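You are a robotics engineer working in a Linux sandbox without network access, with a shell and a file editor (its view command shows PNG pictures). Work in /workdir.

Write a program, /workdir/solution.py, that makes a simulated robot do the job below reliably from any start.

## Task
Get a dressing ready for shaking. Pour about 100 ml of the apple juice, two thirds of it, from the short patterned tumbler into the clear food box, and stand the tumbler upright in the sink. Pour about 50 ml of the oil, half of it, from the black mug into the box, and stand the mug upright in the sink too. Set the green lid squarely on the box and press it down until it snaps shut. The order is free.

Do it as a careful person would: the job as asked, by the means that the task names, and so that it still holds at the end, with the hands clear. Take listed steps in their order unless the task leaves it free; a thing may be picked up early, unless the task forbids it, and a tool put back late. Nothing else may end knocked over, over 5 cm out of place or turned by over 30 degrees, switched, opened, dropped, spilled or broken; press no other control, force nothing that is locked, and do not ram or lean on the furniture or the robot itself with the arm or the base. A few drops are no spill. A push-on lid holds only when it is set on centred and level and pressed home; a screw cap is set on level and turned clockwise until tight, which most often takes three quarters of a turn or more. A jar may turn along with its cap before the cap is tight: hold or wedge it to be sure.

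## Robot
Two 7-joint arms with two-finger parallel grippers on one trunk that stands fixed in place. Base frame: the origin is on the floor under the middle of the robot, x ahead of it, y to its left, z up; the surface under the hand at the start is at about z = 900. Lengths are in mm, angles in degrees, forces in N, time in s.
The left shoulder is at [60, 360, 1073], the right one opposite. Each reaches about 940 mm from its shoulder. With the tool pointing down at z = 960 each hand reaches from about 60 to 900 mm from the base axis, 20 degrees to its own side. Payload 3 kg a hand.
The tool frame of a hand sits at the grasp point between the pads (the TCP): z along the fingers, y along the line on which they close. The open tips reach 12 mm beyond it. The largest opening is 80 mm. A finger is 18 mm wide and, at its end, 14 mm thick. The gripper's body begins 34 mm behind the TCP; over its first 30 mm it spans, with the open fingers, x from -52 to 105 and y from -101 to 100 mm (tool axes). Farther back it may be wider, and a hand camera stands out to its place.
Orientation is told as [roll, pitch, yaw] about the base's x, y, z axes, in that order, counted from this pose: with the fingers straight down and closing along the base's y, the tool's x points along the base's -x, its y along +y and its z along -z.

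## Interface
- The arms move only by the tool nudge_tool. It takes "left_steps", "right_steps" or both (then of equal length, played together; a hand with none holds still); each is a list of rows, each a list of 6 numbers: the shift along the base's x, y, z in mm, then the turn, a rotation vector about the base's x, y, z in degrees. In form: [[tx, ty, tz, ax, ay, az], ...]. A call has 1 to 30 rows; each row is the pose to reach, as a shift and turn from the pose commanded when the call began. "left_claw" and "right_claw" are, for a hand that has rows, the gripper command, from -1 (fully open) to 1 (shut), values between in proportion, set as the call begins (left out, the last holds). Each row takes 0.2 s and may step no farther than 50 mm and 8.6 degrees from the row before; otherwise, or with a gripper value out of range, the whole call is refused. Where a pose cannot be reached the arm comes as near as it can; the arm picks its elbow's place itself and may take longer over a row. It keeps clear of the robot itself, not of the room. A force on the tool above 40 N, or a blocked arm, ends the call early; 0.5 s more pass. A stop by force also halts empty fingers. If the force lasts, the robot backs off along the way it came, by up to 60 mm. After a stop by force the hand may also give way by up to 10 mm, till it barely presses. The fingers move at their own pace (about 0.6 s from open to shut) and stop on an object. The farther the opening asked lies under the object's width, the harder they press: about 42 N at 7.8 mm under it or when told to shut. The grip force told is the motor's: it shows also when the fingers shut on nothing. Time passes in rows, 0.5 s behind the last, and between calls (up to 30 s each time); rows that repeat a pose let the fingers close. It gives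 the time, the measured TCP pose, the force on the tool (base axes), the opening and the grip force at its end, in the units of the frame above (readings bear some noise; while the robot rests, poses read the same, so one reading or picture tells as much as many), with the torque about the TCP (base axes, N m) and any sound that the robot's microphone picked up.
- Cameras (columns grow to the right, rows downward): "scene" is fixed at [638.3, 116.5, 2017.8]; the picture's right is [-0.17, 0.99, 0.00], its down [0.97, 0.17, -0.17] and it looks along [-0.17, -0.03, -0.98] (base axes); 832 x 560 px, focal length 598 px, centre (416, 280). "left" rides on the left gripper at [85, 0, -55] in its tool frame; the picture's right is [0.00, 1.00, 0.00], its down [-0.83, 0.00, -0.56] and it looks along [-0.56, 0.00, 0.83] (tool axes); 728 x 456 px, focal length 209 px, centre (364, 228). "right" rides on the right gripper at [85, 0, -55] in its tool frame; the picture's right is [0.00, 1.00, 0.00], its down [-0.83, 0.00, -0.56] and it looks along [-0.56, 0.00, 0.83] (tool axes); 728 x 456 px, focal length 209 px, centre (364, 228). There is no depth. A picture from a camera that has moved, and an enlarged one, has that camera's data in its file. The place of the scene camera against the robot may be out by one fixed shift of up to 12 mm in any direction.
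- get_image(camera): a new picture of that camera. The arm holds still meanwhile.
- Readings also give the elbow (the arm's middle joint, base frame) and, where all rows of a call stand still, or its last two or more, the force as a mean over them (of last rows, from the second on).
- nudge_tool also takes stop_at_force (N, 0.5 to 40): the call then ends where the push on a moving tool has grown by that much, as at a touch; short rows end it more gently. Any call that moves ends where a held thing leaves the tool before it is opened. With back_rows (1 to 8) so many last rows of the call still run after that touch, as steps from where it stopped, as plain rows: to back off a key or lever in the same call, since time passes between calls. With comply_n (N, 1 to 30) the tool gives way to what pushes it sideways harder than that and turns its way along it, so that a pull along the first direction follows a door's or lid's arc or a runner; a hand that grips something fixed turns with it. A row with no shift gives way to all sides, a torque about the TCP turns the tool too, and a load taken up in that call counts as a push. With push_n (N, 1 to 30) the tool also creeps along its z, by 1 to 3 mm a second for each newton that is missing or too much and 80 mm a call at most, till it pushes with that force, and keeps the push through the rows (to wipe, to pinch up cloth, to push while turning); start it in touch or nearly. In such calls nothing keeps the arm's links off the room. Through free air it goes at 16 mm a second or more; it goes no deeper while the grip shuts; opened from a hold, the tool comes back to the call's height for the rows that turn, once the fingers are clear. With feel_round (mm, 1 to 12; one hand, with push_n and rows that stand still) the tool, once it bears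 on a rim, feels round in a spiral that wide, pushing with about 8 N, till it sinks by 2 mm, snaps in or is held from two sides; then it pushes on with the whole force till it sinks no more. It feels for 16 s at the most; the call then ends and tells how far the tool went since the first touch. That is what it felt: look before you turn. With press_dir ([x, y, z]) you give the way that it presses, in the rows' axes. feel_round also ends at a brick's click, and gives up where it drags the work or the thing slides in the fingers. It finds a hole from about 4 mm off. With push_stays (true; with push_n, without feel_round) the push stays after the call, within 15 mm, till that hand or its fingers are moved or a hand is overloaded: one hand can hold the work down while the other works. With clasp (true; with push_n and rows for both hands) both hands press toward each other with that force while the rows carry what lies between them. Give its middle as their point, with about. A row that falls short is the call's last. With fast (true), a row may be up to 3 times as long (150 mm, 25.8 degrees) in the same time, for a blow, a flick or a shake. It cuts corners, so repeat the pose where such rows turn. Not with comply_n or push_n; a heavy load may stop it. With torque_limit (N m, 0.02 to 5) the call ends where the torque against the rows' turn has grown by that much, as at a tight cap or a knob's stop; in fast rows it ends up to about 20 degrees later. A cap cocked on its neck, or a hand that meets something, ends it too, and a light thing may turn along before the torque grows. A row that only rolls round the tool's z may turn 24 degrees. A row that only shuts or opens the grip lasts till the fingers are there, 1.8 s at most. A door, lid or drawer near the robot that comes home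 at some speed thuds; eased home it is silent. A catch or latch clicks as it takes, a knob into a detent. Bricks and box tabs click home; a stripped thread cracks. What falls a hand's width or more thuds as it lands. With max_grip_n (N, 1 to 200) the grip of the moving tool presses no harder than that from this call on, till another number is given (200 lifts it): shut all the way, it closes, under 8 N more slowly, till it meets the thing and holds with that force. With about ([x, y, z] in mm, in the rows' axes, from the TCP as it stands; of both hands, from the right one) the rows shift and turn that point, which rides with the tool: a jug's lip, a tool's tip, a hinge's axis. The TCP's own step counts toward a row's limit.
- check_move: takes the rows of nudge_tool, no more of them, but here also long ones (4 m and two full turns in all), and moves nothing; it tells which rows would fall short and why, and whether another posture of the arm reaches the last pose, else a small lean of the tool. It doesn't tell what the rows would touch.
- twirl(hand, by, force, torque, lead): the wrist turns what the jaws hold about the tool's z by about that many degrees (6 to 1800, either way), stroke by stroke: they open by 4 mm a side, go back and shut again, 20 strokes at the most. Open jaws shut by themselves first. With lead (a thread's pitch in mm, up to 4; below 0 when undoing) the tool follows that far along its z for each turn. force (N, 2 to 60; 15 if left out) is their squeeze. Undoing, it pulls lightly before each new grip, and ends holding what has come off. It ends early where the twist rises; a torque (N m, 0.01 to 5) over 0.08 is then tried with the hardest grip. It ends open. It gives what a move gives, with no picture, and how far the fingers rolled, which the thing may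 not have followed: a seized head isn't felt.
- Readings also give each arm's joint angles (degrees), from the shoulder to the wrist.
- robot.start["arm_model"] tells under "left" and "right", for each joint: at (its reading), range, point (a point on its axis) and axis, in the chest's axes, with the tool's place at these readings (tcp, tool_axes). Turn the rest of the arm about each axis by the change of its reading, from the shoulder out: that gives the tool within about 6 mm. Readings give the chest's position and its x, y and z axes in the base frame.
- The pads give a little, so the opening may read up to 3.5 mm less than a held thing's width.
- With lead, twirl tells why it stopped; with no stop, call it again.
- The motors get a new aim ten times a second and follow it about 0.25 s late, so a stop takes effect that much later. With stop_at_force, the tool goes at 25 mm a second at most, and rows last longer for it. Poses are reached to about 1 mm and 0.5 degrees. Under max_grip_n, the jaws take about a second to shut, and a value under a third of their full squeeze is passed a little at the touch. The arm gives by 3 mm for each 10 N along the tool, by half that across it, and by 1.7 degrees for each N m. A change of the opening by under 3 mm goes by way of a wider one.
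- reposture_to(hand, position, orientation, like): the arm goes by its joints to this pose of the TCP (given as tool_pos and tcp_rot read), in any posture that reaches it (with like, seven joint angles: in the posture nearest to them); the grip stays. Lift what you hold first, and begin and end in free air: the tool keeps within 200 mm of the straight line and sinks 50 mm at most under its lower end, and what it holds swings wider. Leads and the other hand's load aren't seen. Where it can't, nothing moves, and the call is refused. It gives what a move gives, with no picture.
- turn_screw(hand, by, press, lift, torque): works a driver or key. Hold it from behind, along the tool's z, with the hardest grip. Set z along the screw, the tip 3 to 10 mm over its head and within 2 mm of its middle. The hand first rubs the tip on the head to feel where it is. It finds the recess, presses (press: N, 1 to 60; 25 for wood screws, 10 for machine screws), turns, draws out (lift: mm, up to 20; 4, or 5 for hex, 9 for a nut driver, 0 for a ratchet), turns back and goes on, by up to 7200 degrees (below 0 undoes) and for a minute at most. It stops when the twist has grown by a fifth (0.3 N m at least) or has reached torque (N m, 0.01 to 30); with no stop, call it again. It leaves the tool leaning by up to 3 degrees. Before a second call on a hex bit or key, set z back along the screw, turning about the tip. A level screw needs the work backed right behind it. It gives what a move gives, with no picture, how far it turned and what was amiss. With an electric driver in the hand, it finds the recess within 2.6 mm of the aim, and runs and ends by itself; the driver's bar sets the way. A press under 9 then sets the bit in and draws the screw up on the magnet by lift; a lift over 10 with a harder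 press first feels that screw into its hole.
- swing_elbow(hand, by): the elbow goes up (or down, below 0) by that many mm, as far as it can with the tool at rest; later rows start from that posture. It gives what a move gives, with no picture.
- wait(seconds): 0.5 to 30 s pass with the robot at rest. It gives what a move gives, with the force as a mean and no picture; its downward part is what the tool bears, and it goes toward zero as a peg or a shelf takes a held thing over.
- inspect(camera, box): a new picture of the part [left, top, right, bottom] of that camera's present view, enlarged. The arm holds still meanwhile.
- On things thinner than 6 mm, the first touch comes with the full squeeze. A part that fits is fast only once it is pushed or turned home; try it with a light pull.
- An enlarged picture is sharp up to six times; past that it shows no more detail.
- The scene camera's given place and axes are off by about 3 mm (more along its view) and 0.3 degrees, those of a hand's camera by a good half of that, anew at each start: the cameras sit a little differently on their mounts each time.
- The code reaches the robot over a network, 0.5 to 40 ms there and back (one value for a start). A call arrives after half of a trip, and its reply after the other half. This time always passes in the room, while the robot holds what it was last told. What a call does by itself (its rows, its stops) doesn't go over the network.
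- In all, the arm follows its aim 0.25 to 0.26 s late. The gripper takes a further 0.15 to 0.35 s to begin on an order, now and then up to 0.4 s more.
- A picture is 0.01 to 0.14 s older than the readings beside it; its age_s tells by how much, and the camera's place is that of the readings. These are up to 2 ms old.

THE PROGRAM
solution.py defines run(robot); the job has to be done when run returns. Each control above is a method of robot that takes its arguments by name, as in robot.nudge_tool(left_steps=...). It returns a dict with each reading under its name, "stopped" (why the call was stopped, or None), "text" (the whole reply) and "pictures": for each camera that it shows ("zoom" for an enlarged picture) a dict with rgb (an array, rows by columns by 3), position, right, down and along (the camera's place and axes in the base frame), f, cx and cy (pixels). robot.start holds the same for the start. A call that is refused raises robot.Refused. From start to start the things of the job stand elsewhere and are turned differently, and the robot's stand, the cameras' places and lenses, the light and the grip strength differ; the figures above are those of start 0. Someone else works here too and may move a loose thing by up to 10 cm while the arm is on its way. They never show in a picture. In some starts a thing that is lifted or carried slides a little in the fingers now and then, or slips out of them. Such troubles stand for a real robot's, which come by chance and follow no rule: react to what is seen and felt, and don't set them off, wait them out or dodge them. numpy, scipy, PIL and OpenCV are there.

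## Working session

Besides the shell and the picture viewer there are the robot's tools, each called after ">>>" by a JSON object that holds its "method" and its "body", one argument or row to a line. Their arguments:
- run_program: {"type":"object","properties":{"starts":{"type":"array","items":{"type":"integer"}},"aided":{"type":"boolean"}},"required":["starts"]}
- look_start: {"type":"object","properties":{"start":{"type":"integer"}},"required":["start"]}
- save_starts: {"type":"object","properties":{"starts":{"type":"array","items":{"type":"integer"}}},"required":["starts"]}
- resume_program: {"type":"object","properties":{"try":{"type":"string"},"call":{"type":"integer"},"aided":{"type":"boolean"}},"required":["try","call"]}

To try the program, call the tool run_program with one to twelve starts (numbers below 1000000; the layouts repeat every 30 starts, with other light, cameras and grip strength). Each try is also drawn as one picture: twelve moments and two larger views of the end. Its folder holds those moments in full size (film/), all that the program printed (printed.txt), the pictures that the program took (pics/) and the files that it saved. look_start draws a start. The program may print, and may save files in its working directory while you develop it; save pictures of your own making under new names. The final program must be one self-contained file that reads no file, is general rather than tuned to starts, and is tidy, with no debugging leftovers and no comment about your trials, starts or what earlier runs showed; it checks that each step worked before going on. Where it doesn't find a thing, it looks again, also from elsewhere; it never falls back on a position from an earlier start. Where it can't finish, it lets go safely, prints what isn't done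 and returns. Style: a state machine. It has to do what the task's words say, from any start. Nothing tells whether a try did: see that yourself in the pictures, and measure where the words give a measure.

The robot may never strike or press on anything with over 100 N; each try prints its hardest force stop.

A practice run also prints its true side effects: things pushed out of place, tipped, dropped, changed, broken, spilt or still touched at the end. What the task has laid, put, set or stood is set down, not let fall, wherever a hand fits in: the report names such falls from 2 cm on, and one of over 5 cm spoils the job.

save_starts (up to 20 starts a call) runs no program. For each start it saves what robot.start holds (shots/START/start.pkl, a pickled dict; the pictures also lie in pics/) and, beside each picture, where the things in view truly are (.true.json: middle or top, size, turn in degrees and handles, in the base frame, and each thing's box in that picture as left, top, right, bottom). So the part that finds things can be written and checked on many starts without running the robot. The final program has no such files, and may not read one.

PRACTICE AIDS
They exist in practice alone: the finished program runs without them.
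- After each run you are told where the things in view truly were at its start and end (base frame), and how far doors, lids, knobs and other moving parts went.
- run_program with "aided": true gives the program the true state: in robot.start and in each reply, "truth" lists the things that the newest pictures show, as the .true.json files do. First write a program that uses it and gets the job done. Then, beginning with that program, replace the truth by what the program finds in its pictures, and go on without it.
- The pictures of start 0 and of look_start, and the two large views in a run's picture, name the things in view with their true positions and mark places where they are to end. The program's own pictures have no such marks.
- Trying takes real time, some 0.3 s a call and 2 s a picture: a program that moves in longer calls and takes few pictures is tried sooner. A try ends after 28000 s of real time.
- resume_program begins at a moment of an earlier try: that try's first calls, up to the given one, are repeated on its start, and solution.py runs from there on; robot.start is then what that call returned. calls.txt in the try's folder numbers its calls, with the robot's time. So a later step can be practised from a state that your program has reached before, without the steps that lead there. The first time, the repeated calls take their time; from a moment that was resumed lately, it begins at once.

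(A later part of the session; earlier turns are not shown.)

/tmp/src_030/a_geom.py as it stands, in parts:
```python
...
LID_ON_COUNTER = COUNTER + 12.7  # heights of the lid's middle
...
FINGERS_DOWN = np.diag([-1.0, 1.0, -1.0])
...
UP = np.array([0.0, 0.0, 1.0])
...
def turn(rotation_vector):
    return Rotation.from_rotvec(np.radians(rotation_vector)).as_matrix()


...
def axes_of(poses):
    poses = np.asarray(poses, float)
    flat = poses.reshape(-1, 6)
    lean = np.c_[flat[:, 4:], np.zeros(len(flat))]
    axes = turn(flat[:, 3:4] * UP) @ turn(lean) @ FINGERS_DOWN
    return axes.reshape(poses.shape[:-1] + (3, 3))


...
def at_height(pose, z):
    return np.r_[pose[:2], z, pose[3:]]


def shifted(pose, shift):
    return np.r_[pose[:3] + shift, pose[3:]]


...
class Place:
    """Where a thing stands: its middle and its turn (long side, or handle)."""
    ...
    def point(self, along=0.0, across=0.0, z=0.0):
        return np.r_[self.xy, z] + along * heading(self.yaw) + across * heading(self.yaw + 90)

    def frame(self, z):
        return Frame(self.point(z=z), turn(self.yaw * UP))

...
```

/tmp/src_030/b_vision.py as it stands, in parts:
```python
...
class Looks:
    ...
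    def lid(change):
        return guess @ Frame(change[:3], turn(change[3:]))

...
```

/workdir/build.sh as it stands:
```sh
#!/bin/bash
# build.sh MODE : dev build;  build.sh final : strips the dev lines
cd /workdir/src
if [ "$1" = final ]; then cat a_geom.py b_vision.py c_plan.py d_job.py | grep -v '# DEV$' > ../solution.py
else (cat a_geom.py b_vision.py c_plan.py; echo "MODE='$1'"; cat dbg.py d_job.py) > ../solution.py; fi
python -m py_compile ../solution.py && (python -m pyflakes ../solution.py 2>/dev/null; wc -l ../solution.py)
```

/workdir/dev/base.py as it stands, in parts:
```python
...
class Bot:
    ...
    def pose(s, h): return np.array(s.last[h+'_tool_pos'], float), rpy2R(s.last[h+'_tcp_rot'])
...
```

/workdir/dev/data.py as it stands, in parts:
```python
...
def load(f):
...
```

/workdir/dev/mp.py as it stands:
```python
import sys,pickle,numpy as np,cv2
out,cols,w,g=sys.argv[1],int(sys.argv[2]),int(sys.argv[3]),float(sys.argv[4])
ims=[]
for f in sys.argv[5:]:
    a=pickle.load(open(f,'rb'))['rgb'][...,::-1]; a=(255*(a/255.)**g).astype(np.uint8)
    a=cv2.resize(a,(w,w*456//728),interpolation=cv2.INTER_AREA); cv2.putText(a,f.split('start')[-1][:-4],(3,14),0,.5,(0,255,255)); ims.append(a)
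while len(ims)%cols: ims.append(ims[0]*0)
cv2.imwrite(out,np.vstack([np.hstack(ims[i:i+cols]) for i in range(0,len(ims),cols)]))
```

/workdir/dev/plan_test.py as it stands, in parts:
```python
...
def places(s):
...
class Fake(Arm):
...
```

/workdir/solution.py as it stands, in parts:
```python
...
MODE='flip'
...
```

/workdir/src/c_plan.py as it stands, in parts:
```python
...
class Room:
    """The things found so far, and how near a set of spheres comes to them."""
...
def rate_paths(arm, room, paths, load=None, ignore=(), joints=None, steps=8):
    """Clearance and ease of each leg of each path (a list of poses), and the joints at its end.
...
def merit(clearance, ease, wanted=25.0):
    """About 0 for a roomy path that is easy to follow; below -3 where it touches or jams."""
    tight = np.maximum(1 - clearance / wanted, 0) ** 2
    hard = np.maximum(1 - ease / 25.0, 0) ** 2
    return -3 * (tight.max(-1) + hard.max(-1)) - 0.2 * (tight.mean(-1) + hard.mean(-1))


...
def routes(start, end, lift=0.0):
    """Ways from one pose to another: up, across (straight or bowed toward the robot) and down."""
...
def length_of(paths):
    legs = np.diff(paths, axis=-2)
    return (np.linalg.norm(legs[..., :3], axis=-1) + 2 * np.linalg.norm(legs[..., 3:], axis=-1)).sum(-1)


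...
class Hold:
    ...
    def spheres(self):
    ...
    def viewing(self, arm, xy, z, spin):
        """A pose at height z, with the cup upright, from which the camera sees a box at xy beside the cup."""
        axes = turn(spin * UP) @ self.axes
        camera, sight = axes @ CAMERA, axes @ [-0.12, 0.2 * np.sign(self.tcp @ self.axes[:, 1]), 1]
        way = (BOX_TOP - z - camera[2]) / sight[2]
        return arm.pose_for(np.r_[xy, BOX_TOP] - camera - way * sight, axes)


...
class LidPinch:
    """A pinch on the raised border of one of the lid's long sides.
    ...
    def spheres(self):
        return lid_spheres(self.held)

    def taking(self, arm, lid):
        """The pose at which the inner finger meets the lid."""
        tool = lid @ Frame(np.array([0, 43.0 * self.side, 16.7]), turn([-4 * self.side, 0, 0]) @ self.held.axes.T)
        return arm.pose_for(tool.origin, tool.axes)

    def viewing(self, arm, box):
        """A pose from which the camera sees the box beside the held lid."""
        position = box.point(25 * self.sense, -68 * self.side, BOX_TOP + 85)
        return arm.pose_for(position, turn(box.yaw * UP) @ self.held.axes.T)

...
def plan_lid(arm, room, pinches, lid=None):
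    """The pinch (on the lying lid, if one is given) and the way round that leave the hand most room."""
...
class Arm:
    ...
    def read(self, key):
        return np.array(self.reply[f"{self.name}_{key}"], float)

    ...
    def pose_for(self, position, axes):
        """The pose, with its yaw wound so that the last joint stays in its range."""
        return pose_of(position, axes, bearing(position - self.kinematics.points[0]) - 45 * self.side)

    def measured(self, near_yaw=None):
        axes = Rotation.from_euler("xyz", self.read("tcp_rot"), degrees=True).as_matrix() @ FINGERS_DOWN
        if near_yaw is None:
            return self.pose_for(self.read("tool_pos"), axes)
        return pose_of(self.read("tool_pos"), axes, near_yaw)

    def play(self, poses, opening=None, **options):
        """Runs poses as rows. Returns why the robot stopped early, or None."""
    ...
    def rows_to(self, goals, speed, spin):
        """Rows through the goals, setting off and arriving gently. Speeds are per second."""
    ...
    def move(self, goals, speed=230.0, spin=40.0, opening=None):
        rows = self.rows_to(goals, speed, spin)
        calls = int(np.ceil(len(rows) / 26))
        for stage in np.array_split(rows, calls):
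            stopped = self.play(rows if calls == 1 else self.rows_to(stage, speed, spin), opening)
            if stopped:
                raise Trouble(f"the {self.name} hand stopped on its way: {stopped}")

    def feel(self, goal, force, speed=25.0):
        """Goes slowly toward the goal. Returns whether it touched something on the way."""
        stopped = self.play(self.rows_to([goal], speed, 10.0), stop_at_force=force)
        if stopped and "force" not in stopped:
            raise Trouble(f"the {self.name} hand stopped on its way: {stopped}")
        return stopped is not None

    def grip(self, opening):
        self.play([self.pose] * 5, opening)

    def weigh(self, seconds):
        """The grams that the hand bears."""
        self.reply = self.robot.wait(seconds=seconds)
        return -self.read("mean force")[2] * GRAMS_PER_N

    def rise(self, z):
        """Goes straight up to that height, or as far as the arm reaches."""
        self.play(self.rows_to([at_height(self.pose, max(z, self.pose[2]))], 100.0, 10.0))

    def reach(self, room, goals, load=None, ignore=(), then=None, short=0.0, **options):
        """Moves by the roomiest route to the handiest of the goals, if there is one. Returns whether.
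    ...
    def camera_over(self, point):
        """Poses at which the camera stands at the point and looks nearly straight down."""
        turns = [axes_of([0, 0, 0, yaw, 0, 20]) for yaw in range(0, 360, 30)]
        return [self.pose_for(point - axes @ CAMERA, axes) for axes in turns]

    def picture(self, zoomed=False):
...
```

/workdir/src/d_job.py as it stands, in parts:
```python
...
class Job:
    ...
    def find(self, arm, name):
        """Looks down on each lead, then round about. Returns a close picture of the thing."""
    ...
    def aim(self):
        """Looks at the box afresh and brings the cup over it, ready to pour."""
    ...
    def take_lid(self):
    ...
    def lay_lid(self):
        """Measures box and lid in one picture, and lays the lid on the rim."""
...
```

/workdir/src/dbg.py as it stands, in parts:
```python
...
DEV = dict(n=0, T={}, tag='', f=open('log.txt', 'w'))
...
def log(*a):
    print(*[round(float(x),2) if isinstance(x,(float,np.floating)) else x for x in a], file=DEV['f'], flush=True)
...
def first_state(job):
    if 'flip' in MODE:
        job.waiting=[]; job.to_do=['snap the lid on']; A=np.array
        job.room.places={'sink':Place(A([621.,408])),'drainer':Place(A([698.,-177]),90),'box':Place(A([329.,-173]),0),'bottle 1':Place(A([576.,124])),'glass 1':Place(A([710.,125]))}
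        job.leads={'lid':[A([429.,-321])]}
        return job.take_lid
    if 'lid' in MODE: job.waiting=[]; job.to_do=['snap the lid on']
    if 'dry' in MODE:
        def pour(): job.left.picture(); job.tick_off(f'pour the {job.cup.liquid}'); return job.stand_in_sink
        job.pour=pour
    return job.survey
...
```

```bash
cd /workdir; cat runs/031_start14/log.txt | cut -c1-220 | head -40; ls runs/031_start14; python dev/mp.py /tmp/m.png 2 728 0.7 $(ls runs/031_start14/*.pkl | sed -n '2p;4p;5p;6p')
```

```text
== take_lid 395.4
travel [ 429.  -382.1 1089.2  -90.     0.    20. ] [190.5 165.5 148.  148. ] [30.9 31.7 27.6 27.6]
   seen 1 lid [ 435.2 -336.8] 81.5 score 0.71 900.0 err (array([ 0.2, -0.8,  0.5]), 180)
   seen 1 lid [ 434.3 -339.7] 82.26 score 0.57 5.64 err (array([-0.7, -3.7,  1.3]), 180)
lidplan [-2.4 -5.2 -2.6 -5.7 -3.7 -4.2 -3.5 -3.9] (LidPinch(side=1, sense=1), Place(xy=array([ 329., -173.]), yaw=0)) [131.6  30.   44.6 131.8 123.9  74.2  81.6  55. ] [13.5  4.7  5.4 13.  14.5 15.4 17.3 26.8]
travel [ 391.6 -334.7  989.4   82.2   -4.    -2.7] [159.2 250.3 252.   75. ] [29.4 35.1 35.3  9.5]
   seen 2 lid [ 436.9 -336.8] 79.0 score 0.64 stands err (array([ 1.9, -0.8, -2. ]), 180)
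lid touch -11.18
lid width 2.6 LidPinch(side=1, sense=1)
== pass_lid 415.6
travel [ 521.2 -162.7 1158.   170.     0.     0. ] [ 48.2 217.2 201.2 160. ] [ 8.9 38.5 43.5 43.8]
  NOTE t 422.6 [] stopped in row 14 (right hand): the held thing left the tool; the commanded pose is now th [ 521.3 -161.5 1170.1]
== recover_turnover 422.6
travel [ 450.  430. 1220.    0.    0.    0.] [145.9 138.2 132.9 132.9] [61.2 54.7 48.7 48.7]
travel [ 391.1 -336.1  954.2   82.1   -4.    -2.7] [172.  142.5 132.5  31.9] [44.4 38.8 21.9  7.1]
== recover_lid 439.9
== take_lid 444.8
travel [ 435.2 -275.7 1089.2   90.     0.    20. ] [172.7 203.8 193.9 130.6] [21.6 29.5 35.8 33.2]
   seen 5 lid [ 339.1 -259.7] 3.5 score 0.03 900.0 err (array([-164.9, -174.7,    1.5]), 146)
   seen 5 lid [ 334.1 -301.9] -7.0 score 0.02 900.0 err (array([-169.9, -216.9,   -9. ]), 146)
travel [ 470.    -8.9 1089.2   90.     0.    20. ] [130.6 116.4  85.9  85.9] [33.2 34.6 49.2 62.8]
   seen 6 lid [ 544.7 -106.6] 173.5 score 0.54 900.0 err (array([ 40.7, -21.6,  -8.5]), 146)
travel [ 544.7  -45.5 1089.2   90.     0.    20. ] [85.9 86.7 85.2 87.2] [63.1 60.7 57.7 57.7]
   seen 7 lid [505.7 -94.1] -1.5 score 0.52 900.0 err (array([ 1.7, -9.1, -3.5]), 146)
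travel [ 505.7  -33.1 1089.2   90.     0.    20. ] [87.2 87.1 88.4 92.3] [57.2 57.4 59.4 61.1]
   seen 8 lid [512.8 -96.5] 169.0 score 0.52 900.0 err (array([  8.8, -11.5, -13. ]), 146)
   seen 8 lid [513.  -97.9] 172.72 score 0.34 8.05 err (array([  9. , -12.9,  -9.3]), 146)
== recover_lid 453.0
== take_lid 457.8
travel [ 512.8  -35.4 1089.2   90.     0.    20. ] [110.7  98.8  90.4  90.4] [57.6 57.8 59.4 60.6]
   seen 11 lid [511. -95.] 171.0 score 0.53 900.0 err (array([  7., -10., -11.]), 146)
   seen 11 lid [513.  -97.3] 174.11 score 0.34 3.82 err (array([  9. , -12.3,  -7.9]), 146)
== recover_lid 459.6
== take_lid 464.9
travel [ 511.   -34.  1089.2   90.     0.    20. ] [109.1  97.9  90.1  90.1] [57.  57.3 59.3 60.8]
   seen 14 lid [511. -95.] 171.0 score 0.53 900.0 err (array([  7., -10., -11.]), 146)
   seen 14 lid [512.  -97.5] 173.94 score 0.34 3.21 err (array([  8. , -12.5,  -8.1]), 146)
== recover_lid 466.2
== take_lid 471.4
travel [ 511.   -34.  1089.2   90.     0.    20. ] [108.8  97.7  90.1  90.1] [57.2 57.5 59.4 60.9]
01_take_lid.pkl
02_take_lid.pkl
03_pass_lid.pkl
04_pass_lid.pkl
05_take_lid.pkl
06_take_lid.pkl
07_take_lid.pkl
08_take_lid.pkl
09_take_lid.pkl
10_take_lid.pkl
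11_take_lid.pkl
12_take_lid.pkl
13_take_lid.pkl
14_take_lid.pkl
15_take_lid.pkl
16_take_lid.pkl
17_take_lid.pkl
18_take_lid.pkl
19_take_lid.pkl
calls.txt
film
film.png
log.txt
pics
printed.txt
solution.py
```

View /tmp/m.png

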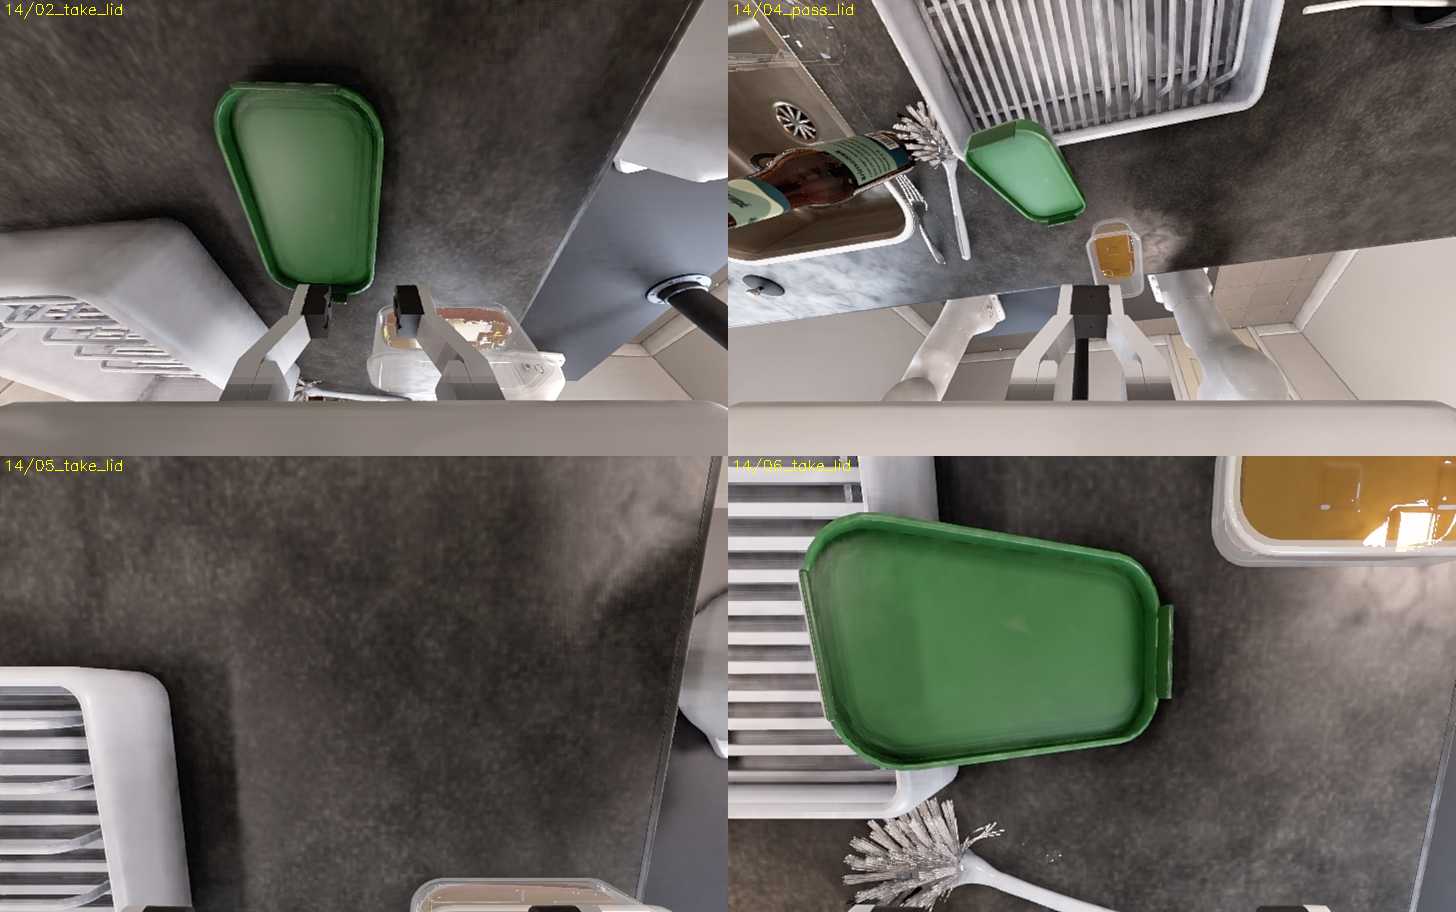

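```bash
cd /workdir && cat >> src/dbg.py <<'E'
def experiment(job):
    arm,room=job.right,job.room
    def rel(tag):
        arm.picture(); l=DEV['T']['lid']; m=arm.measured()
        log(tag,'t',arm.reply['time'],'inhand',(l['c']-m[:3])@axes_of(m),'tilt',l['tilt'],'w',arm.width,'f',float(arm.read('grip_force')),'z',m[2],arm.read('wrist_force'))
    job.find(arm,'lid')
    for force,lean,deeper in ((200,0,1.0),(8,0,1.0),(8,6,1.0),(8,-6,1.0),(15,0,1.0)):
        l=DEV['T']['lid']; yaw=l['yaw']%180; P=Place(l['c'][:2],yaw)
        touch=arm.pose_for(P.point(0,48,918),turn(yaw*UP)@turn([lean,0,0])@FINGERS_DOWN)
        arm.move([at_height(touch,max(arm.pose[2],950)),shifted(touch,22*UP)],opening=24)
        arm.feel(shifted(touch,-8*UP),2,speed=10); log('--- force',force,'lean',lean,'touch z',arm.pose[2])
        arm.move([shifted(arm.pose,-deeper*UP)]); low=arm.pose
        arm.play([arm.pose]*8,0,max_grip_n=force); rel('gripped')
        arm.play(arm.rows_to([shifted(arm.pose,12*UP)],60,10)); rel('lifted')
        for k in range(3):
            arm.weigh(3.0); rel('held')
        arm.play(arm.rows_to([shifted(low,2*UP)],60,10)); arm.grip(24); arm.rise(960); arm.picture()
    return None
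E
python - <<'E'
s=open('/workdir/src/dbg.py').read()
s=s.replace("        return job.take_lid\n","        return (lambda: experiment(job)) if 'exp' in MODE else job.take_lid\n")
open('/workdir/src/dbg.py','w').write(s)
E
./build.sh flipexp
```

```text
1482 ../solution.py
```

>>> {"method": "resume_program", "body": {
  "try": "030_start14",
  "call": 82,
  "aided": true
}}

```text
start 14: the program ran to its end; ended at 532 s after 88 calls; force stops 0; side effects: none; picture: runs/032_start14/film.png
truly, at the start (base frame, mm): patterned tumbler middle [652.0, 59.0, 946.0], turned -78.0 degrees; food box middle [329.0, -173.0, 930.0], turned 0.0 degrees; sink bowl top [621.0, 408.0, 750.0], turned -90.0 degrees; mug middle [325.0, 323.0, 941.0], turned -3.0 degrees; beer bottle middle [576.0, 124.0, 1004.0], turned -90.0 degrees; tall glass middle [710.0, 125.0, 964.0], turned -82.0 degrees; soap pump middle [868.0, 177.0, 1056.0], slid to -0.0 (shut 0.0, open 11.0); dish drainer middle [698.0, -177.0, 950.0], turned -90.0 degrees; table fork middle [449.0, 162.0, 907.0], turned -17.0 degrees; pump collar middle [872.0, 180.0, 973.0], turned -86.0 degrees; mixer tap spout middle [829.0, 528.0, 1170.0], turned to 24.0 degrees (shut 0.0, open 60.0); tall glass middle [810.0, 128.0, 964.0], turned -65.0 degrees; dish brush middle [489.0, 75.0, 922.0], turned -24.0 degrees; lid middle [390.0, -321.0, 913.0], turned -90.0 degrees; chequered chopping board middle [927.0, 341.0, 1072.0], turned -90.0 degrees; soap dispenser middle [872.0, 180.0, 965.0], turned -86.0 degrees
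truly, at the end (base frame, mm): patterned tumbler middle [568.0, 300.0, 796.0], turned 65.0 degrees; food box middle [329.0, -173.0, 930.0], turned 0.0 degrees; sink bowl top [621.0, 408.0, 750.0], turned -90.0 degrees; mug middle [560.0, 476.0, 791.0], turned 19.0 degrees; lid middle [434.0, -337.0, 908.0], turned -99.0 degrees; sprayer pump head middle [639.0, -472.0, 945.0], turned -5.0 degrees; dish drainer middle [698.0, -177.0, 950.0], turned -90.0 degrees; sink plug middle [365.0, 630.0, 913.0], turned -90.0 degrees; mixer tap spout middle [829.0, 528.0, 1170.0], turned to 24.0 degrees (shut 0.0, open 60.0); beer bottle middle [576.0, 124.0, 1004.0], turned -90.0 degrees; dish brush middle [490.0, 78.0, 922.0], turned -24.0 degrees; table fork middle [449.0, 162.0, 907.0], turned -17.0 degrees
truly, parts that move: soap pump slides from 0 (shut) to 11 (open) mm: -0 at the start, -0 to -0 on the way, -0 at the end; mixer tap spout turns from 0 (shut) to 60 (open) degrees: 24 at the start, 24 to 24 on the way, 24 at the end; relief valve slides from 0 (shut) to 8 (open) mm: -0 at the start, -0 to -0 on the way, -0 at the end; sprayer plunger slides from 0 (shut) to 85 (open) mm: 0 at the start, 0 to 0 on the way, 0 at the end
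Not done: snap the lid on
```

```bash
cd /workdir; cat runs/032_start14/log.txt | cut -c1-200
```

```text
== <lambda> 395.4
travel [ 429.  -382.1 1089.2  -90.     0.    20. ] [190.5 165.5 148.  148. ] [30.9 31.7 27.6 27.6]
   seen 1 lid [ 435.2 -336.8] 81.5 score 0.71 900.0 err (array([ 0.2, -0.8,  0.5]), 180)
--- force 200 lean 0 touch z 918.9
gripped t 411.6 inhand [ -0.3 -47.   10.9] tilt 180 w 2.2 f 24.5 z 919.0 [-1.8  1.2  4.5]
lifted t 413.0 inhand [ -0.1 -47.3  10.4] tilt 180 w 2.2 f 25.6 z 929.6 [-0.4  0.2 -0.8]
held t 416.5 inhand [ -0.1 -47.2  10.3] tilt 180 w 2.2 f 24.6 z 929.5 [ 0.6 -1.  -0.4]
held t 420.1 inhand [ -0.1 -47.2  11.3] tilt 180 w 2.2 f 25.3 z 929.5 [ 0.6 -0.1 -1. ]
held t 423.6 inhand [ -0.1 -47.2  11.3] tilt 180 w 2.2 f 25.1 z 929.5 [ 0.3 -0.5  0.1]
--- force 8 lean 0 touch z 918.8
gripped t 437.4 inhand [ -0.6 -47.2  11.3] tilt 180 w 2.7 f 7.9 z 919.0 [ 0.4 -0.8  2.8]
lifted t 438.8 inhand [ -0.6 -47.4  11. ] tilt 180 w 2.7 f 8.2 z 929.7 [ 0.1 -0.6  0.1]
held t 442.3 inhand [ -0.4 -47.3  11. ] tilt 180 w 2.7 f 7.9 z 929.7 [1.  0.3 0.2]
held t 445.9 inhand [ -0.4 -47.3  11. ] tilt 180 w 2.7 f 8.0 z 929.7 [-0.2  0.1 -0.7]
held t 449.4 inhand [ -0.4 -47.3  11. ] tilt 180 w 2.7 f 7.6 z 929.7 [-0.5 -0.5 -0.6]
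--- force 8 lean 6 touch z 921.5
gripped t 462.8 inhand [ -0.8 -47.    7.5] tilt 180 w 3.0 f 11.3 z 920.8 [-0.6  0.4  0.5]
lifted t 464.1 inhand [ -0.9 -46.9  11.5] tilt 175 w 2.3 f 10.5 z 931.9 [0.  0.2 0.5]
held t 467.7 inhand [ -0.7 -47.1  12.1] tilt 174 w 2.3 f 10.8 z 931.6 [ 0.   0.7 -0.2]
held t 471.2 inhand [ -0.7 -47.1  12.1] tilt 174 w 2.3 f 11.0 z 931.6 [ 0.2  0.  -0.4]
held t 474.7 inhand [ -0.7 -47.1  12.1] tilt 174 w 2.3 f 10.6 z 931.6 [0.1 0.5 0.4]
--- force 8 lean -6 touch z 917.7
gripped t 489.6 inhand [  0.3 -47.6  11.5] tilt 176 w 2.5 f 7.1 z 918.4 [-2.7  0.   7.4]
lifted t 490.9 inhand [ -0.1 -47.6  11.5] tilt 175 w 3.0 f 6.6 z 929.3 [-0.5  0.2 -0.7]
held t 494.5 inhand [ -0.1 -47.6  11.5] tilt 175 w 3.0 f 6.7 z 929.3 [-0.3  0.6  0.1]
held t 498.0 inhand [ -0.1 -47.6  11.4] tilt 175 w 3.0 f 6.8 z 929.2 [-0.1 -0.5 -0.8]
held t 501.6 inhand [ -0.1 -47.6  11.5] tilt 175 w 3.0 f 6.8 z 929.3 [ 0.4 -1.4 -0.6]
--- force 15 lean 0 touch z 918.8
gripped t 515.1 inhand [ -0.4 -46.8  10.9] tilt 180 w 2.6 f 14.5 z 918.8 [0.9 0.3 2.2]
lifted t 516.4 inhand [  0.2 -47.7  10. ] tilt 180 w 2.6 f 14.9 z 929.0 [ 0.2  0.8 -0.5]
held t 520.0 inhand [  0.3 -47.5  10. ] tilt 180 w 2.6 f 14.6 z 929.0 [ 0.3  0.6 -1.1]
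held t 523.5 inhand [  0.4 -47.5  11. ] tilt 180 w 2.6 f 14.7 z 929.0 [ 0.6  0.9 -0.5]
held t 527.1 inhand [  0.3 -47.5  11. ] tilt 180 w 2.6 f 14.9 z 929.0 [-0.8  0.  -0.7]
```

```bash
cd /workdir && python - <<'E'
s=open('/workdir/src/dbg.py').read()
s=s[:s.index('def experiment(job):')]+'''def experiment(job):
    arm,room=job.right,job.room
    def rel(tag):
        arm.picture(); l=DEV['T']['lid']; m=arm.measured()
        log(tag,'t',arm.reply['time'],'inhand',(l['c']-m[:3])@axes_of(m),'tilt',l['tilt'],'w',arm.width,'f',float(arm.read('grip_force')),'z',m[2],arm.read('wrist_force'))
    job.take_lid(); rel('lifted')
    low=arm.pose
    for k in range(2):
        arm.weigh(3.0); rel('held')
    for k in range(5):
        arm.move([shifted(low,(40,-60,0))+[0,0,0,40,0,0]],speed=130); rel('out')
        arm.move([low],speed=130); rel('back')
    return None
'''
open('/workdir/src/dbg.py','w').write(s)
E
./build.sh flipexp
```

```text
1477 ../solution.py
```

>>> {"method": "resume_program", "body": {
  "try": "030_start14",
  "call": 82,
  "aided": true
}}

```text
start 14: the program ran to its end; ended at 444 s after 35 calls; force stops 0; side effects: food box/cap is still touched; picture: runs/033_start14/film.png
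truly, at the start (base frame, mm): patterned tumbler middle [652.0, 59.0, 946.0], turned -78.0 degrees; food box middle [329.0, -173.0, 930.0], turned 0.0 degrees; sink bowl top [621.0, 408.0, 750.0], turned -90.0 degrees; mug middle [325.0, 323.0, 941.0], turned -3.0 degrees; beer bottle middle [576.0, 124.0, 1004.0], turned -90.0 degrees; tall glass middle [710.0, 125.0, 964.0], turned -82.0 degrees; soap pump middle [868.0, 177.0, 1056.0], slid to -0.0 (shut 0.0, open 11.0); dish drainer middle [698.0, -177.0, 950.0], turned -90.0 degrees; table fork middle [449.0, 162.0, 907.0], turned -17.0 degrees; pump collar middle [872.0, 180.0, 973.0], turned -86.0 degrees; mixer tap spout middle [829.0, 528.0, 1170.0], turned to 24.0 degrees (shut 0.0, open 60.0); tall glass middle [810.0, 128.0, 964.0], turned -65.0 degrees; dish brush middle [489.0, 75.0, 922.0], turned -24.0 degrees; lid middle [390.0, -321.0, 913.0], turned -90.0 degrees; chequered chopping board middle [927.0, 341.0, 1072.0], turned -90.0 degrees; soap dispenser middle [872.0, 180.0, 965.0], turned -86.0 degrees
truly, at the end (base frame, mm): patterned tumbler middle [568.0, 300.0, 796.0], turned 65.0 degrees; food box middle [329.0, -173.0, 930.0], turned 0.0 degrees; sink bowl top [621.0, 408.0, 750.0], turned -90.0 degrees; mug middle [560.0, 476.0, 791.0], turned 19.0 degrees; lid middle [440.0, -337.0, 938.0], turned -98.0 degrees; sprayer pump head middle [639.0, -472.0, 945.0], turned -5.0 degrees; dish drainer middle [698.0, -177.0, 950.0], turned -90.0 degrees; sink plug middle [365.0, 630.0, 913.0], turned -90.0 degrees; mixer tap spout middle [829.0, 528.0, 1170.0], turned to 24.0 degrees (shut 0.0, open 60.0); beer bottle middle [576.0, 124.0, 1004.0], turned -90.0 degrees; table fork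 middle [449.0, 162.0, 907.0], turned -17.0 degrees; dish brush middle [490.0, 78.0, 922.0], turned -24.0 degrees
truly, parts that move: soap pump slides from 0 (shut) to 11 (open) mm: -0 at the start, -0 to -0 on the way, -0 at the end; mixer tap spout turns from 0 (shut) to 60 (open) degrees: 24 at the start, 24 to 24 on the way, 24 at the end; relief valve slides from 0 (shut) to 8 (open) mm: -0 at the start, -0 to -0 on the way, -0 at the end; sprayer plunger slides from 0 (shut) to 85 (open) mm: 0 at the start, 0 to 0 on the way, 0 at the end
Not done: snap the lid on
```

```bash
cd /workdir; cat runs/033_start14/log.txt | cut -c1-200 | head -40
```

```text
== <lambda> 395.4
travel [ 429.  -382.1 1089.2  -90.     0.    20. ] [190.5 165.5 148.  148. ] [30.9 31.7 27.6 27.6]
   seen 1 lid [ 435.2 -336.8] 81.5 score 0.71 900.0 err (array([ 0.2, -0.8,  0.5]), 180)
   seen 1 lid [ 434.3 -340. ] 82.22 score 0.55 5.83 err (array([-0.7, -4. ,  1.2]), 180)
lidplan [-2.4 -5.2 -2.6 -5.7 -3.6 -4.1 -3.4 -3.8] (LidPinch(side=1, sense=1), Place(xy=array([ 329., -173.]), yaw=0)) [131.6  30.   44.6 131.8 123.9  74.2  81.6  55. ] [13.5  4.7  5.4 13.  14.5 15.4 1
travel [ 391.6 -335.   989.4   82.1   -4.    -2.7] [159.2 250.3 252.   75. ] [29.4 35.1 35.3  9.5]
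   seen 2 lid [ 436.9 -337.4] 79.0 score 0.64 stands err (array([ 1.9, -1.4, -2. ]), 180)
lid touch -11.28
lid width 2.2 LidPinch(side=1, sense=1)
lifted t 415.6 inhand [ -5.  -47.1  11.3] tilt 176 w 2.2 f 24.4 z 949.8 [ 0.1 -0.1  0.7]
held t 419.1 inhand [ -5.9 -47.6  11.6] tilt 176 w 2.2 f 25.2 z 949.1 [-0.3 -0.3 -0.5]
held t 422.7 inhand [ -5.9 -47.6  11.6] tilt 176 w 2.2 f 24.7 z 949.1 [ 0.7  1.7 -1.1]
out t 424.8 inhand [ -5.4 -47.7  13.6] tilt 176 w 2.2 f 24.6 z 950.1 [ 0.  -0.1 -0.2]
back t 427.0 inhand [ -4.8 -47.   16.4] tilt 176 w 1.7 f 25.7 z 948.8 [-0.3  0.1 -0.1]
out t 429.1 inhand [ -4.9 -47.2  16.6] tilt 176 w 1.7 f 24.7 z 949.0 [0. 0. 0.]
back t 431.2 inhand [ -4.8 -47.7  16.2] tilt 176 w 1.7 f 25.1 z 948.7 [0.3 0.2 0.1]
out t 433.4 inhand [ -4.8 -46.9  16.8] tilt 176 w 1.7 f 25.0 z 950.2 [-0.7  1.1 -0.8]
back t 435.5 inhand [ -4.9 -47.4  16.1] tilt 176 w 1.7 f 24.7 z 948.6 [-0.5 -0.1 -0.5]
out t 437.7 inhand [ -5.2 -47.5  16.1] tilt 176 w 1.7 f 24.6 z 948.5 [ 0.4  0.9 -0.4]
back t 439.8 inhand [ -5.4 -47.1  16.3] tilt 176 w 1.7 f 25.0 z 949.7 [ 0.4 -0.5 -0.5]
out t 441.9 inhand [ -5.4 -47.1  16.5] tilt 176 w 1.7 f 24.8 z 948.9 [ 0.2 -0.7 -0.8]
back t 444.1 inhand [ -5.2 -47.1  15.9] tilt 176 w 1.7 f 24.6 z 950.2 [ 0.2 -0.7  0.6]
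```

```bash
cd /workdir && cat > /tmp/sl.py <<'E'
import glob,pickle,re,numpy as np
from scipy.spatial.transform import Rotation as R
np.set_printoptions(precision=1,suppress=True)
D=np.diag([-1.,1,-1])
for d in sorted(glob.glob('/workdir/runs/02[0-9]_*')+glob.glob('/workdir/runs/030_*')):
    try: L=open(d+'/log.txt').read()
    except: continue
    out=[]
    for f in sorted(glob.glob(d+'/*lay_lid.pkl')+glob.glob(d+'/*aim.pkl')):
        p=pickle.load(open(f,'rb')); r=p['reply']
        h='right' if 'lay_lid' in f else 'left'
        if h+'_tool_pos' not in r or not (2<r[h+'_grip_width']<16): continue
        A=R.from_euler('xyz',r[h+'_tcp_rot'],degrees=True).as_matrix()@D
        for t in p['truth']:
            if t['name'] in (('lid',) if h=='right' else ('mug','patterned tumbler')):
                v=(np.array(t['centre'])-r[h+'_tool_pos'])@A
                if np.linalg.norm(v)<80: out.append(f"{t['name'][:3]} z{v[2]:.0f} t{t['tilt']}"+(f" w{r[h+'_grip_width']}" if h=='right' else ''))
    if out: print(d.split('/')[-1],out,'floor',re.findall(r'floor (\S+)',L),'SLIP' if 'left the tool' in L else '')
E
python /tmp/sl.py
```

```text
027_start2 ['pat z25 t2', 'pat z25 t2', 'pat z25 t24', 'mug z13 t1', 'mug z13 t25', 'lid z18 t1 w10.8'] floor ['0.1', '1.1'] 
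027_start4 ['pat z25 t2', 'pat z25 t2', 'pat z25 t24', 'mug z13 t2', 'mug z13 t24', 'lid z19 t2 w10.9'] floor ['4.1', '3.2'] 
027_start5 ['pat z25 t1', 'pat z26 t1', 'pat z25 t24', 'mug z22 t1', 'mug z22 t26', 'lid z18 t2 w10.9'] floor ['0.1', '10.0'] 
027_start6 ['pat z25 t2', 'pat z25 t2', 'pat z24 t2'] floor [] 
028_start6 ['pat z25 t2', 'mug z14 t1', 'lid z19 t2 w10.9'] floor ['-0.2', '2.8'] 
028_start7 ['pat z24 t2', 'mug z14 t2', 'lid z17 t2 w11.0'] floor ['-0.9', '3.0'] 
028_start8 ['pat z25 t2', 'mug z12 t1', 'lid z17 t1 w10.4'] floor ['0.1', '0.6'] 
028_start9 ['pat z25 t2', 'mug z14 t1', 'lid z18 t3 w11.4'] floor ['0.0', '2.4'] SLIP
029_start10 ['pat z25 t1', 'mug z11 t1', 'lid z17 t2 w10.9'] floor ['0.2', '0.0'] 
029_start11 ['pat z28 t3', 'mug z22 t1', 'lid z17 t1 w10.9'] floor ['4.0', '12.9'] 
029_start12 ['pat z28 t3', 'mug z23 t3', 'lid z18 t2 w10.8'] floor ['7.6', '14.4'] 
029_start13 ['pat z25 t0', 'mug z13 t1', 'lid z18 t1 w11.1'] floor ['-0.2', '2.2'] 
029_start14 ['pat z25 t1', 'pat z25 t2', 'pat z25 t2', 'pat z24 t2', 'pat z26 t3', 'mug z20 t1'] floor ['1.1', '9.1'] 
029_start15 ['pat z27 t0', 'mug z13 t1', 'lid z18 t1 w11.2'] floor ['0.4', '1.2'] 
029_start17 ['pat z30 t1', 'mug z15 t1', 'lid z17 t1 w10.7'] floor ['10.0', '4.5'] SLIP
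029_start18 ['pat z25 t1', 'mug z13 t0', 'lid z18 t1 w10.8'] floor ['-0.5', '1.2'] 
030_start14 ['pat z25 t2', 'mug z12 t1'] floor ['9.0', '-0.15'] SLIP
030_start19 ['pat z26 t2', 'mug z13 t1', 'lid z17 t1 w10.8'] floor ['0.2', '1.4'] 
030_start20 ['pat z24 t2', 'mug z12 t1', 'lid z18 t2 w10.7'] floor ['-0.6', '0.6'] 
030_start21 ['pat z25 t1', 'mug z12 t1', 'lid z18 t2 w11.2'] floor ['-0.2', '1.1'] 
030_start22 ['pat z24 t2', 'mug z13 t1', 'lid z17 t0 w10.9'] floor ['-0.5', '0.6'] 
030_start23 ['pat z32 t5', 'mug z15 t2', 'lid z22 t3 w11.0'] floor ['10.8', '2.9'] 
030_start24 ['pat z25 t1', 'mug z12 t1', 'lid z17 t1 w10.6'] floor ['0.0', '0.6'] 
030_start25 ['pat z27 t2', 'mug z13 t1', 'lid z18 t1 w10.6'] floor ['1.5', '1.7'] 
030_start26 ['pat z25 t1', 'mug z22 t1', 'lid z20 t4 w11.0'] floor ['-0.6', '1.05'] 
030_start4 ['pat z25 t2', 'mug z22 t2', 'lid z18 t1 w10.7'] floor ['2.5', '10.5'] 
```

```bash
cd /workdir && for f in runs/02[89]*/log.txt runs/030*/log.txt; do grep -A2 "== lay_lid" $f | grep travel | head -1 | cut -c1-150 | sed "s|^|$(dirname $f | xargs basename) |"; done; grep -A1 "^travel" runs/030_start14/log.txt | head -0; cat > /tmp/lt.py <<'E'
import os; os.environ['SHOW']='none'
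exec(open('/workdir/dev/plan_test.py').read().split("if __name__")[0])
for s in (14,9,4,26,19,28,3):
  P=places(s); lid=P.pop('lid'); P['tumbler']=Place(P['sink'].xy+(-60,-100)); P['mug']=Place(P['sink'].xy+(-60,80))
  rob=types.SimpleNamespace(start=pickle.load(open(f'/workdir/shots/{s}/start.pkl','rb')))
  R=Fake(rob,'right'); room=Room(); room.places=P
  R.move([np.array((330,-640,1280,0,0,0.))]); R.reach(room,R.camera_over(np.r_[lid.xy,1170]))
  f=lid.frame(LID_ON_COUNTER)
  pinch,box=plan_lid(R,room,[LidPinch(a,b) for a in(1,-1) for b in(1,-1)],f)
  t=pinch.taking(R,f); R.move([shifted(t,60*UP),t,shifted(t,30*UP)])
  _,box=plan_lid(R,room,[pinch])
  ways=routes(R.pose,pinch.viewing(R,box)); c,e,_=rate_paths(R,room,ways,pinch.spheres())
  print(s,pinch,R.pose,ways[0,-1]); print('  ',(merit(c[:,1:],e,30.)-length_of(ways)/4000).round(2).tolist(), c[0],e[0])
E
python /tmp/lt.py
```

```text
028_start6 travel [ 414.4 -126.2 1046.    90.     0.     0. ] [31.7 70.2 69.1 60.3] [36.7 33.5 31.5 30.6]
028_start7 travel [ 367.2 -132.2 1046.   179.1    0.     0. ] [30.4 86.4 73.4 60.3] [28.6 29.1 25.1 23.8]
028_start8 travel [ 332.7 -195.2 1046.   152.4    0.     0. ] [21.1 75.9 73.4 60.3] [19.2 20.3 16.  14.4]
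028_start9 travel [ 311.5 -127.1 1046.    90.     0.     0. ] [28.8 70.3 69.  60.3] [19.8 18.7 17.7 17.6]
029_start10 travel [ 354.8 -214.2 1046.   144.9    0.     0. ] [30.9 59.5 59.2 60.3] [18.9 18.  15.8 15.8]
029_start11 travel [ 424.1  -19.4 1046.    21.3    0.     0. ] [29.3 43.5 46.3 60.3] [28.4 31.7 34.2 43.7]
029_start12 travel [ 425.5  -19.9 1046.    32.1    0.     0. ] [23.9 43.5 45.8 60.3] [28.9 32.3 34.6 43.9]
029_start13 travel [ 476.1 -125.9 1046.     5.4    0.     0. ] [28.9 43.2 46.1 60.3] [36.4 35.3 35.4 39.8]
029_start15 travel [ 412.8 -117.9 1046.    96.     0.     0. ] [11.6 40.9 46.5 60.3] [28.  29.  28.9 31.1]
029_start17 travel [ 484.6 -131.4 1046.   188.4    0.     0. ] [31.3 66.  48.2 48.2] [28.3 32.8 36.6 40.7]
029_start18 travel [ 413.5 -166.3 1046.    -1.2    0.     0. ] [23.7 71.3 60.3 60.3] [27.  28.5 27.  27. ]
030_start14 travel [ 307.2 -105.2 1046.   179.1    0.     0. ] [ 13.8 118.2 118.1  60.3] [19.  25.4 24.6 19.9]
030_start19 travel [ 382.4 -177.4 1046.   159.3    0.     0. ] [32.4 90.3 78.2 60.3] [19.  24.7 24.  22.1]
030_start20 travel [ 404.2 -158.1 1046.   181.5    0.     0. ] [30.4 58.  57.9 60.3] [37.4 32.8 26.4 26.4]
030_start21 travel [ 590.9 -129.  1046.    34.8    0.     0. ] [21.7 38.9 31.9 38.3] [21.  27.4 51.5 60.1]
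030_start22 travel [ 400.6 -134.7 1046.   154.8    0.     0. ] [29.1 58.8 58.6 60.3] [28.2 29.1 27.9 27.9]
030_start23 travel [ 498.2 -216.4 1046.    10.5    0.     0. ] [30.6 64.4 41.8 41.8] [27.5 31.7 33.7 36.9]
030_start24 travel [ 370.5 -114.1 1046.    93.9    0.     0. ] [15.5 41.4 46.3 60.3] [27.1 25.3 24.7 25.9]
030_start25 travel [ 462.6 -116.  1046.     9.     0.     0. ] [27.  43.9 46.3 60.3] [36.9 34.6 34.6 38.6]
030_start26 travel [ 328.1 -118.9 1046.   186.6    0.     0. ] [ 47.5 166.3 164.5  60.3] [19.2 31.8 31.3 20.9]
030_start4 travel [ 224.7  -38.2 1046.    80.1    0.     0. ] [ 39.2 119.7  29.3  29.3] [20.2 24.8 24.5 20.7]
14 LidPinch(side=-1, sense=-1) [ 433.  -321.   959.4  -90.    -4.     0. ] [ 304. -105. 1046.  180.    0.    0.]
   [-0.64, -2.56, -0.43, -1.81, -0.4, -0.9, -0.42, -0.41, -0.45, -0.44] [13.  41.6 46.2 60.3] [19.1 16.  15.8 19.5]
9 LidPinch(side=-1, sense=1) [ 433.  -371.   959.4   90.     4.     0. ] [ 312. -125. 1046.   90.    0.    0.]
   [-0.51, -2.57, -0.36, -1.77, -0.37, -0.81, -0.39, -0.41, -0.42, -0.43] [30.1 40.7 46.2 60.3] [19.  16.3 15.8 17.9]
4 LidPinch(side=-1, sense=1) [ 433.  -271.   959.4   90.     4.     0. ] [ 224.4  -39.6 1046.    80.     0.     0. ]
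   [-0.45, -1.95, -0.27, -1.31, -0.24, -0.59, -0.27, -0.33, -0.31, -0.4] [30.1 42.7 32.5 32.5] [20.6 16.8 16.6 20.4]
26 LidPinch(side=-1, sense=-1) [ 433.  -371.   959.4  -90.    -4.     0. ] [ 327. -117. 1046.  186.    0.    0.]
   [-0.67, -2.8, -0.45, -1.99, -0.41, -1.01, -0.41, -0.43, -0.42, -0.44] [30.1 44.9 46.2 60.3] [18.8 15.6 15.5 20.8]
19 LidPinch(side=-1, sense=1) [ 433.  -321.   959.4   90.     4.     0. ] [ 384.3 -178.5 1046.   159.     0.     0. ]
   [-0.25, -1.71, -0.24, -1.13, -0.25, -0.47, -0.25, -0.28, -0.26, -0.29] [30.1 64.  60.3 60.3] [19.3 21.8 21.7 22.3]
28 LidPinch(side=-1, sense=1) [ 583.  -321.   959.4   90.     4.     0. ] [ 560.4 -212.5 1046.   191.     0.     0. ]
   [-0.1, -0.13, -0.11, -0.14, -0.13, -0.17, -0.16, -0.19, -0.18, -0.22] [30.1 52.4 55.7 60.3] [46.9 48.3 34.5 34.5]
3 LidPinch(side=-1, sense=1) [ 533.  -371.   959.4   90.     4.     0. ] [ 404.8 -109.  1046.    38.     0.     0. ]
   [-0.12, -0.68, -0.13, -0.41, -0.15, -0.18, -0.18, -0.19, -0.21, -0.22] [30.1 43.2 46.2 60.3] [36.8 31.  29.6 30.9]
```

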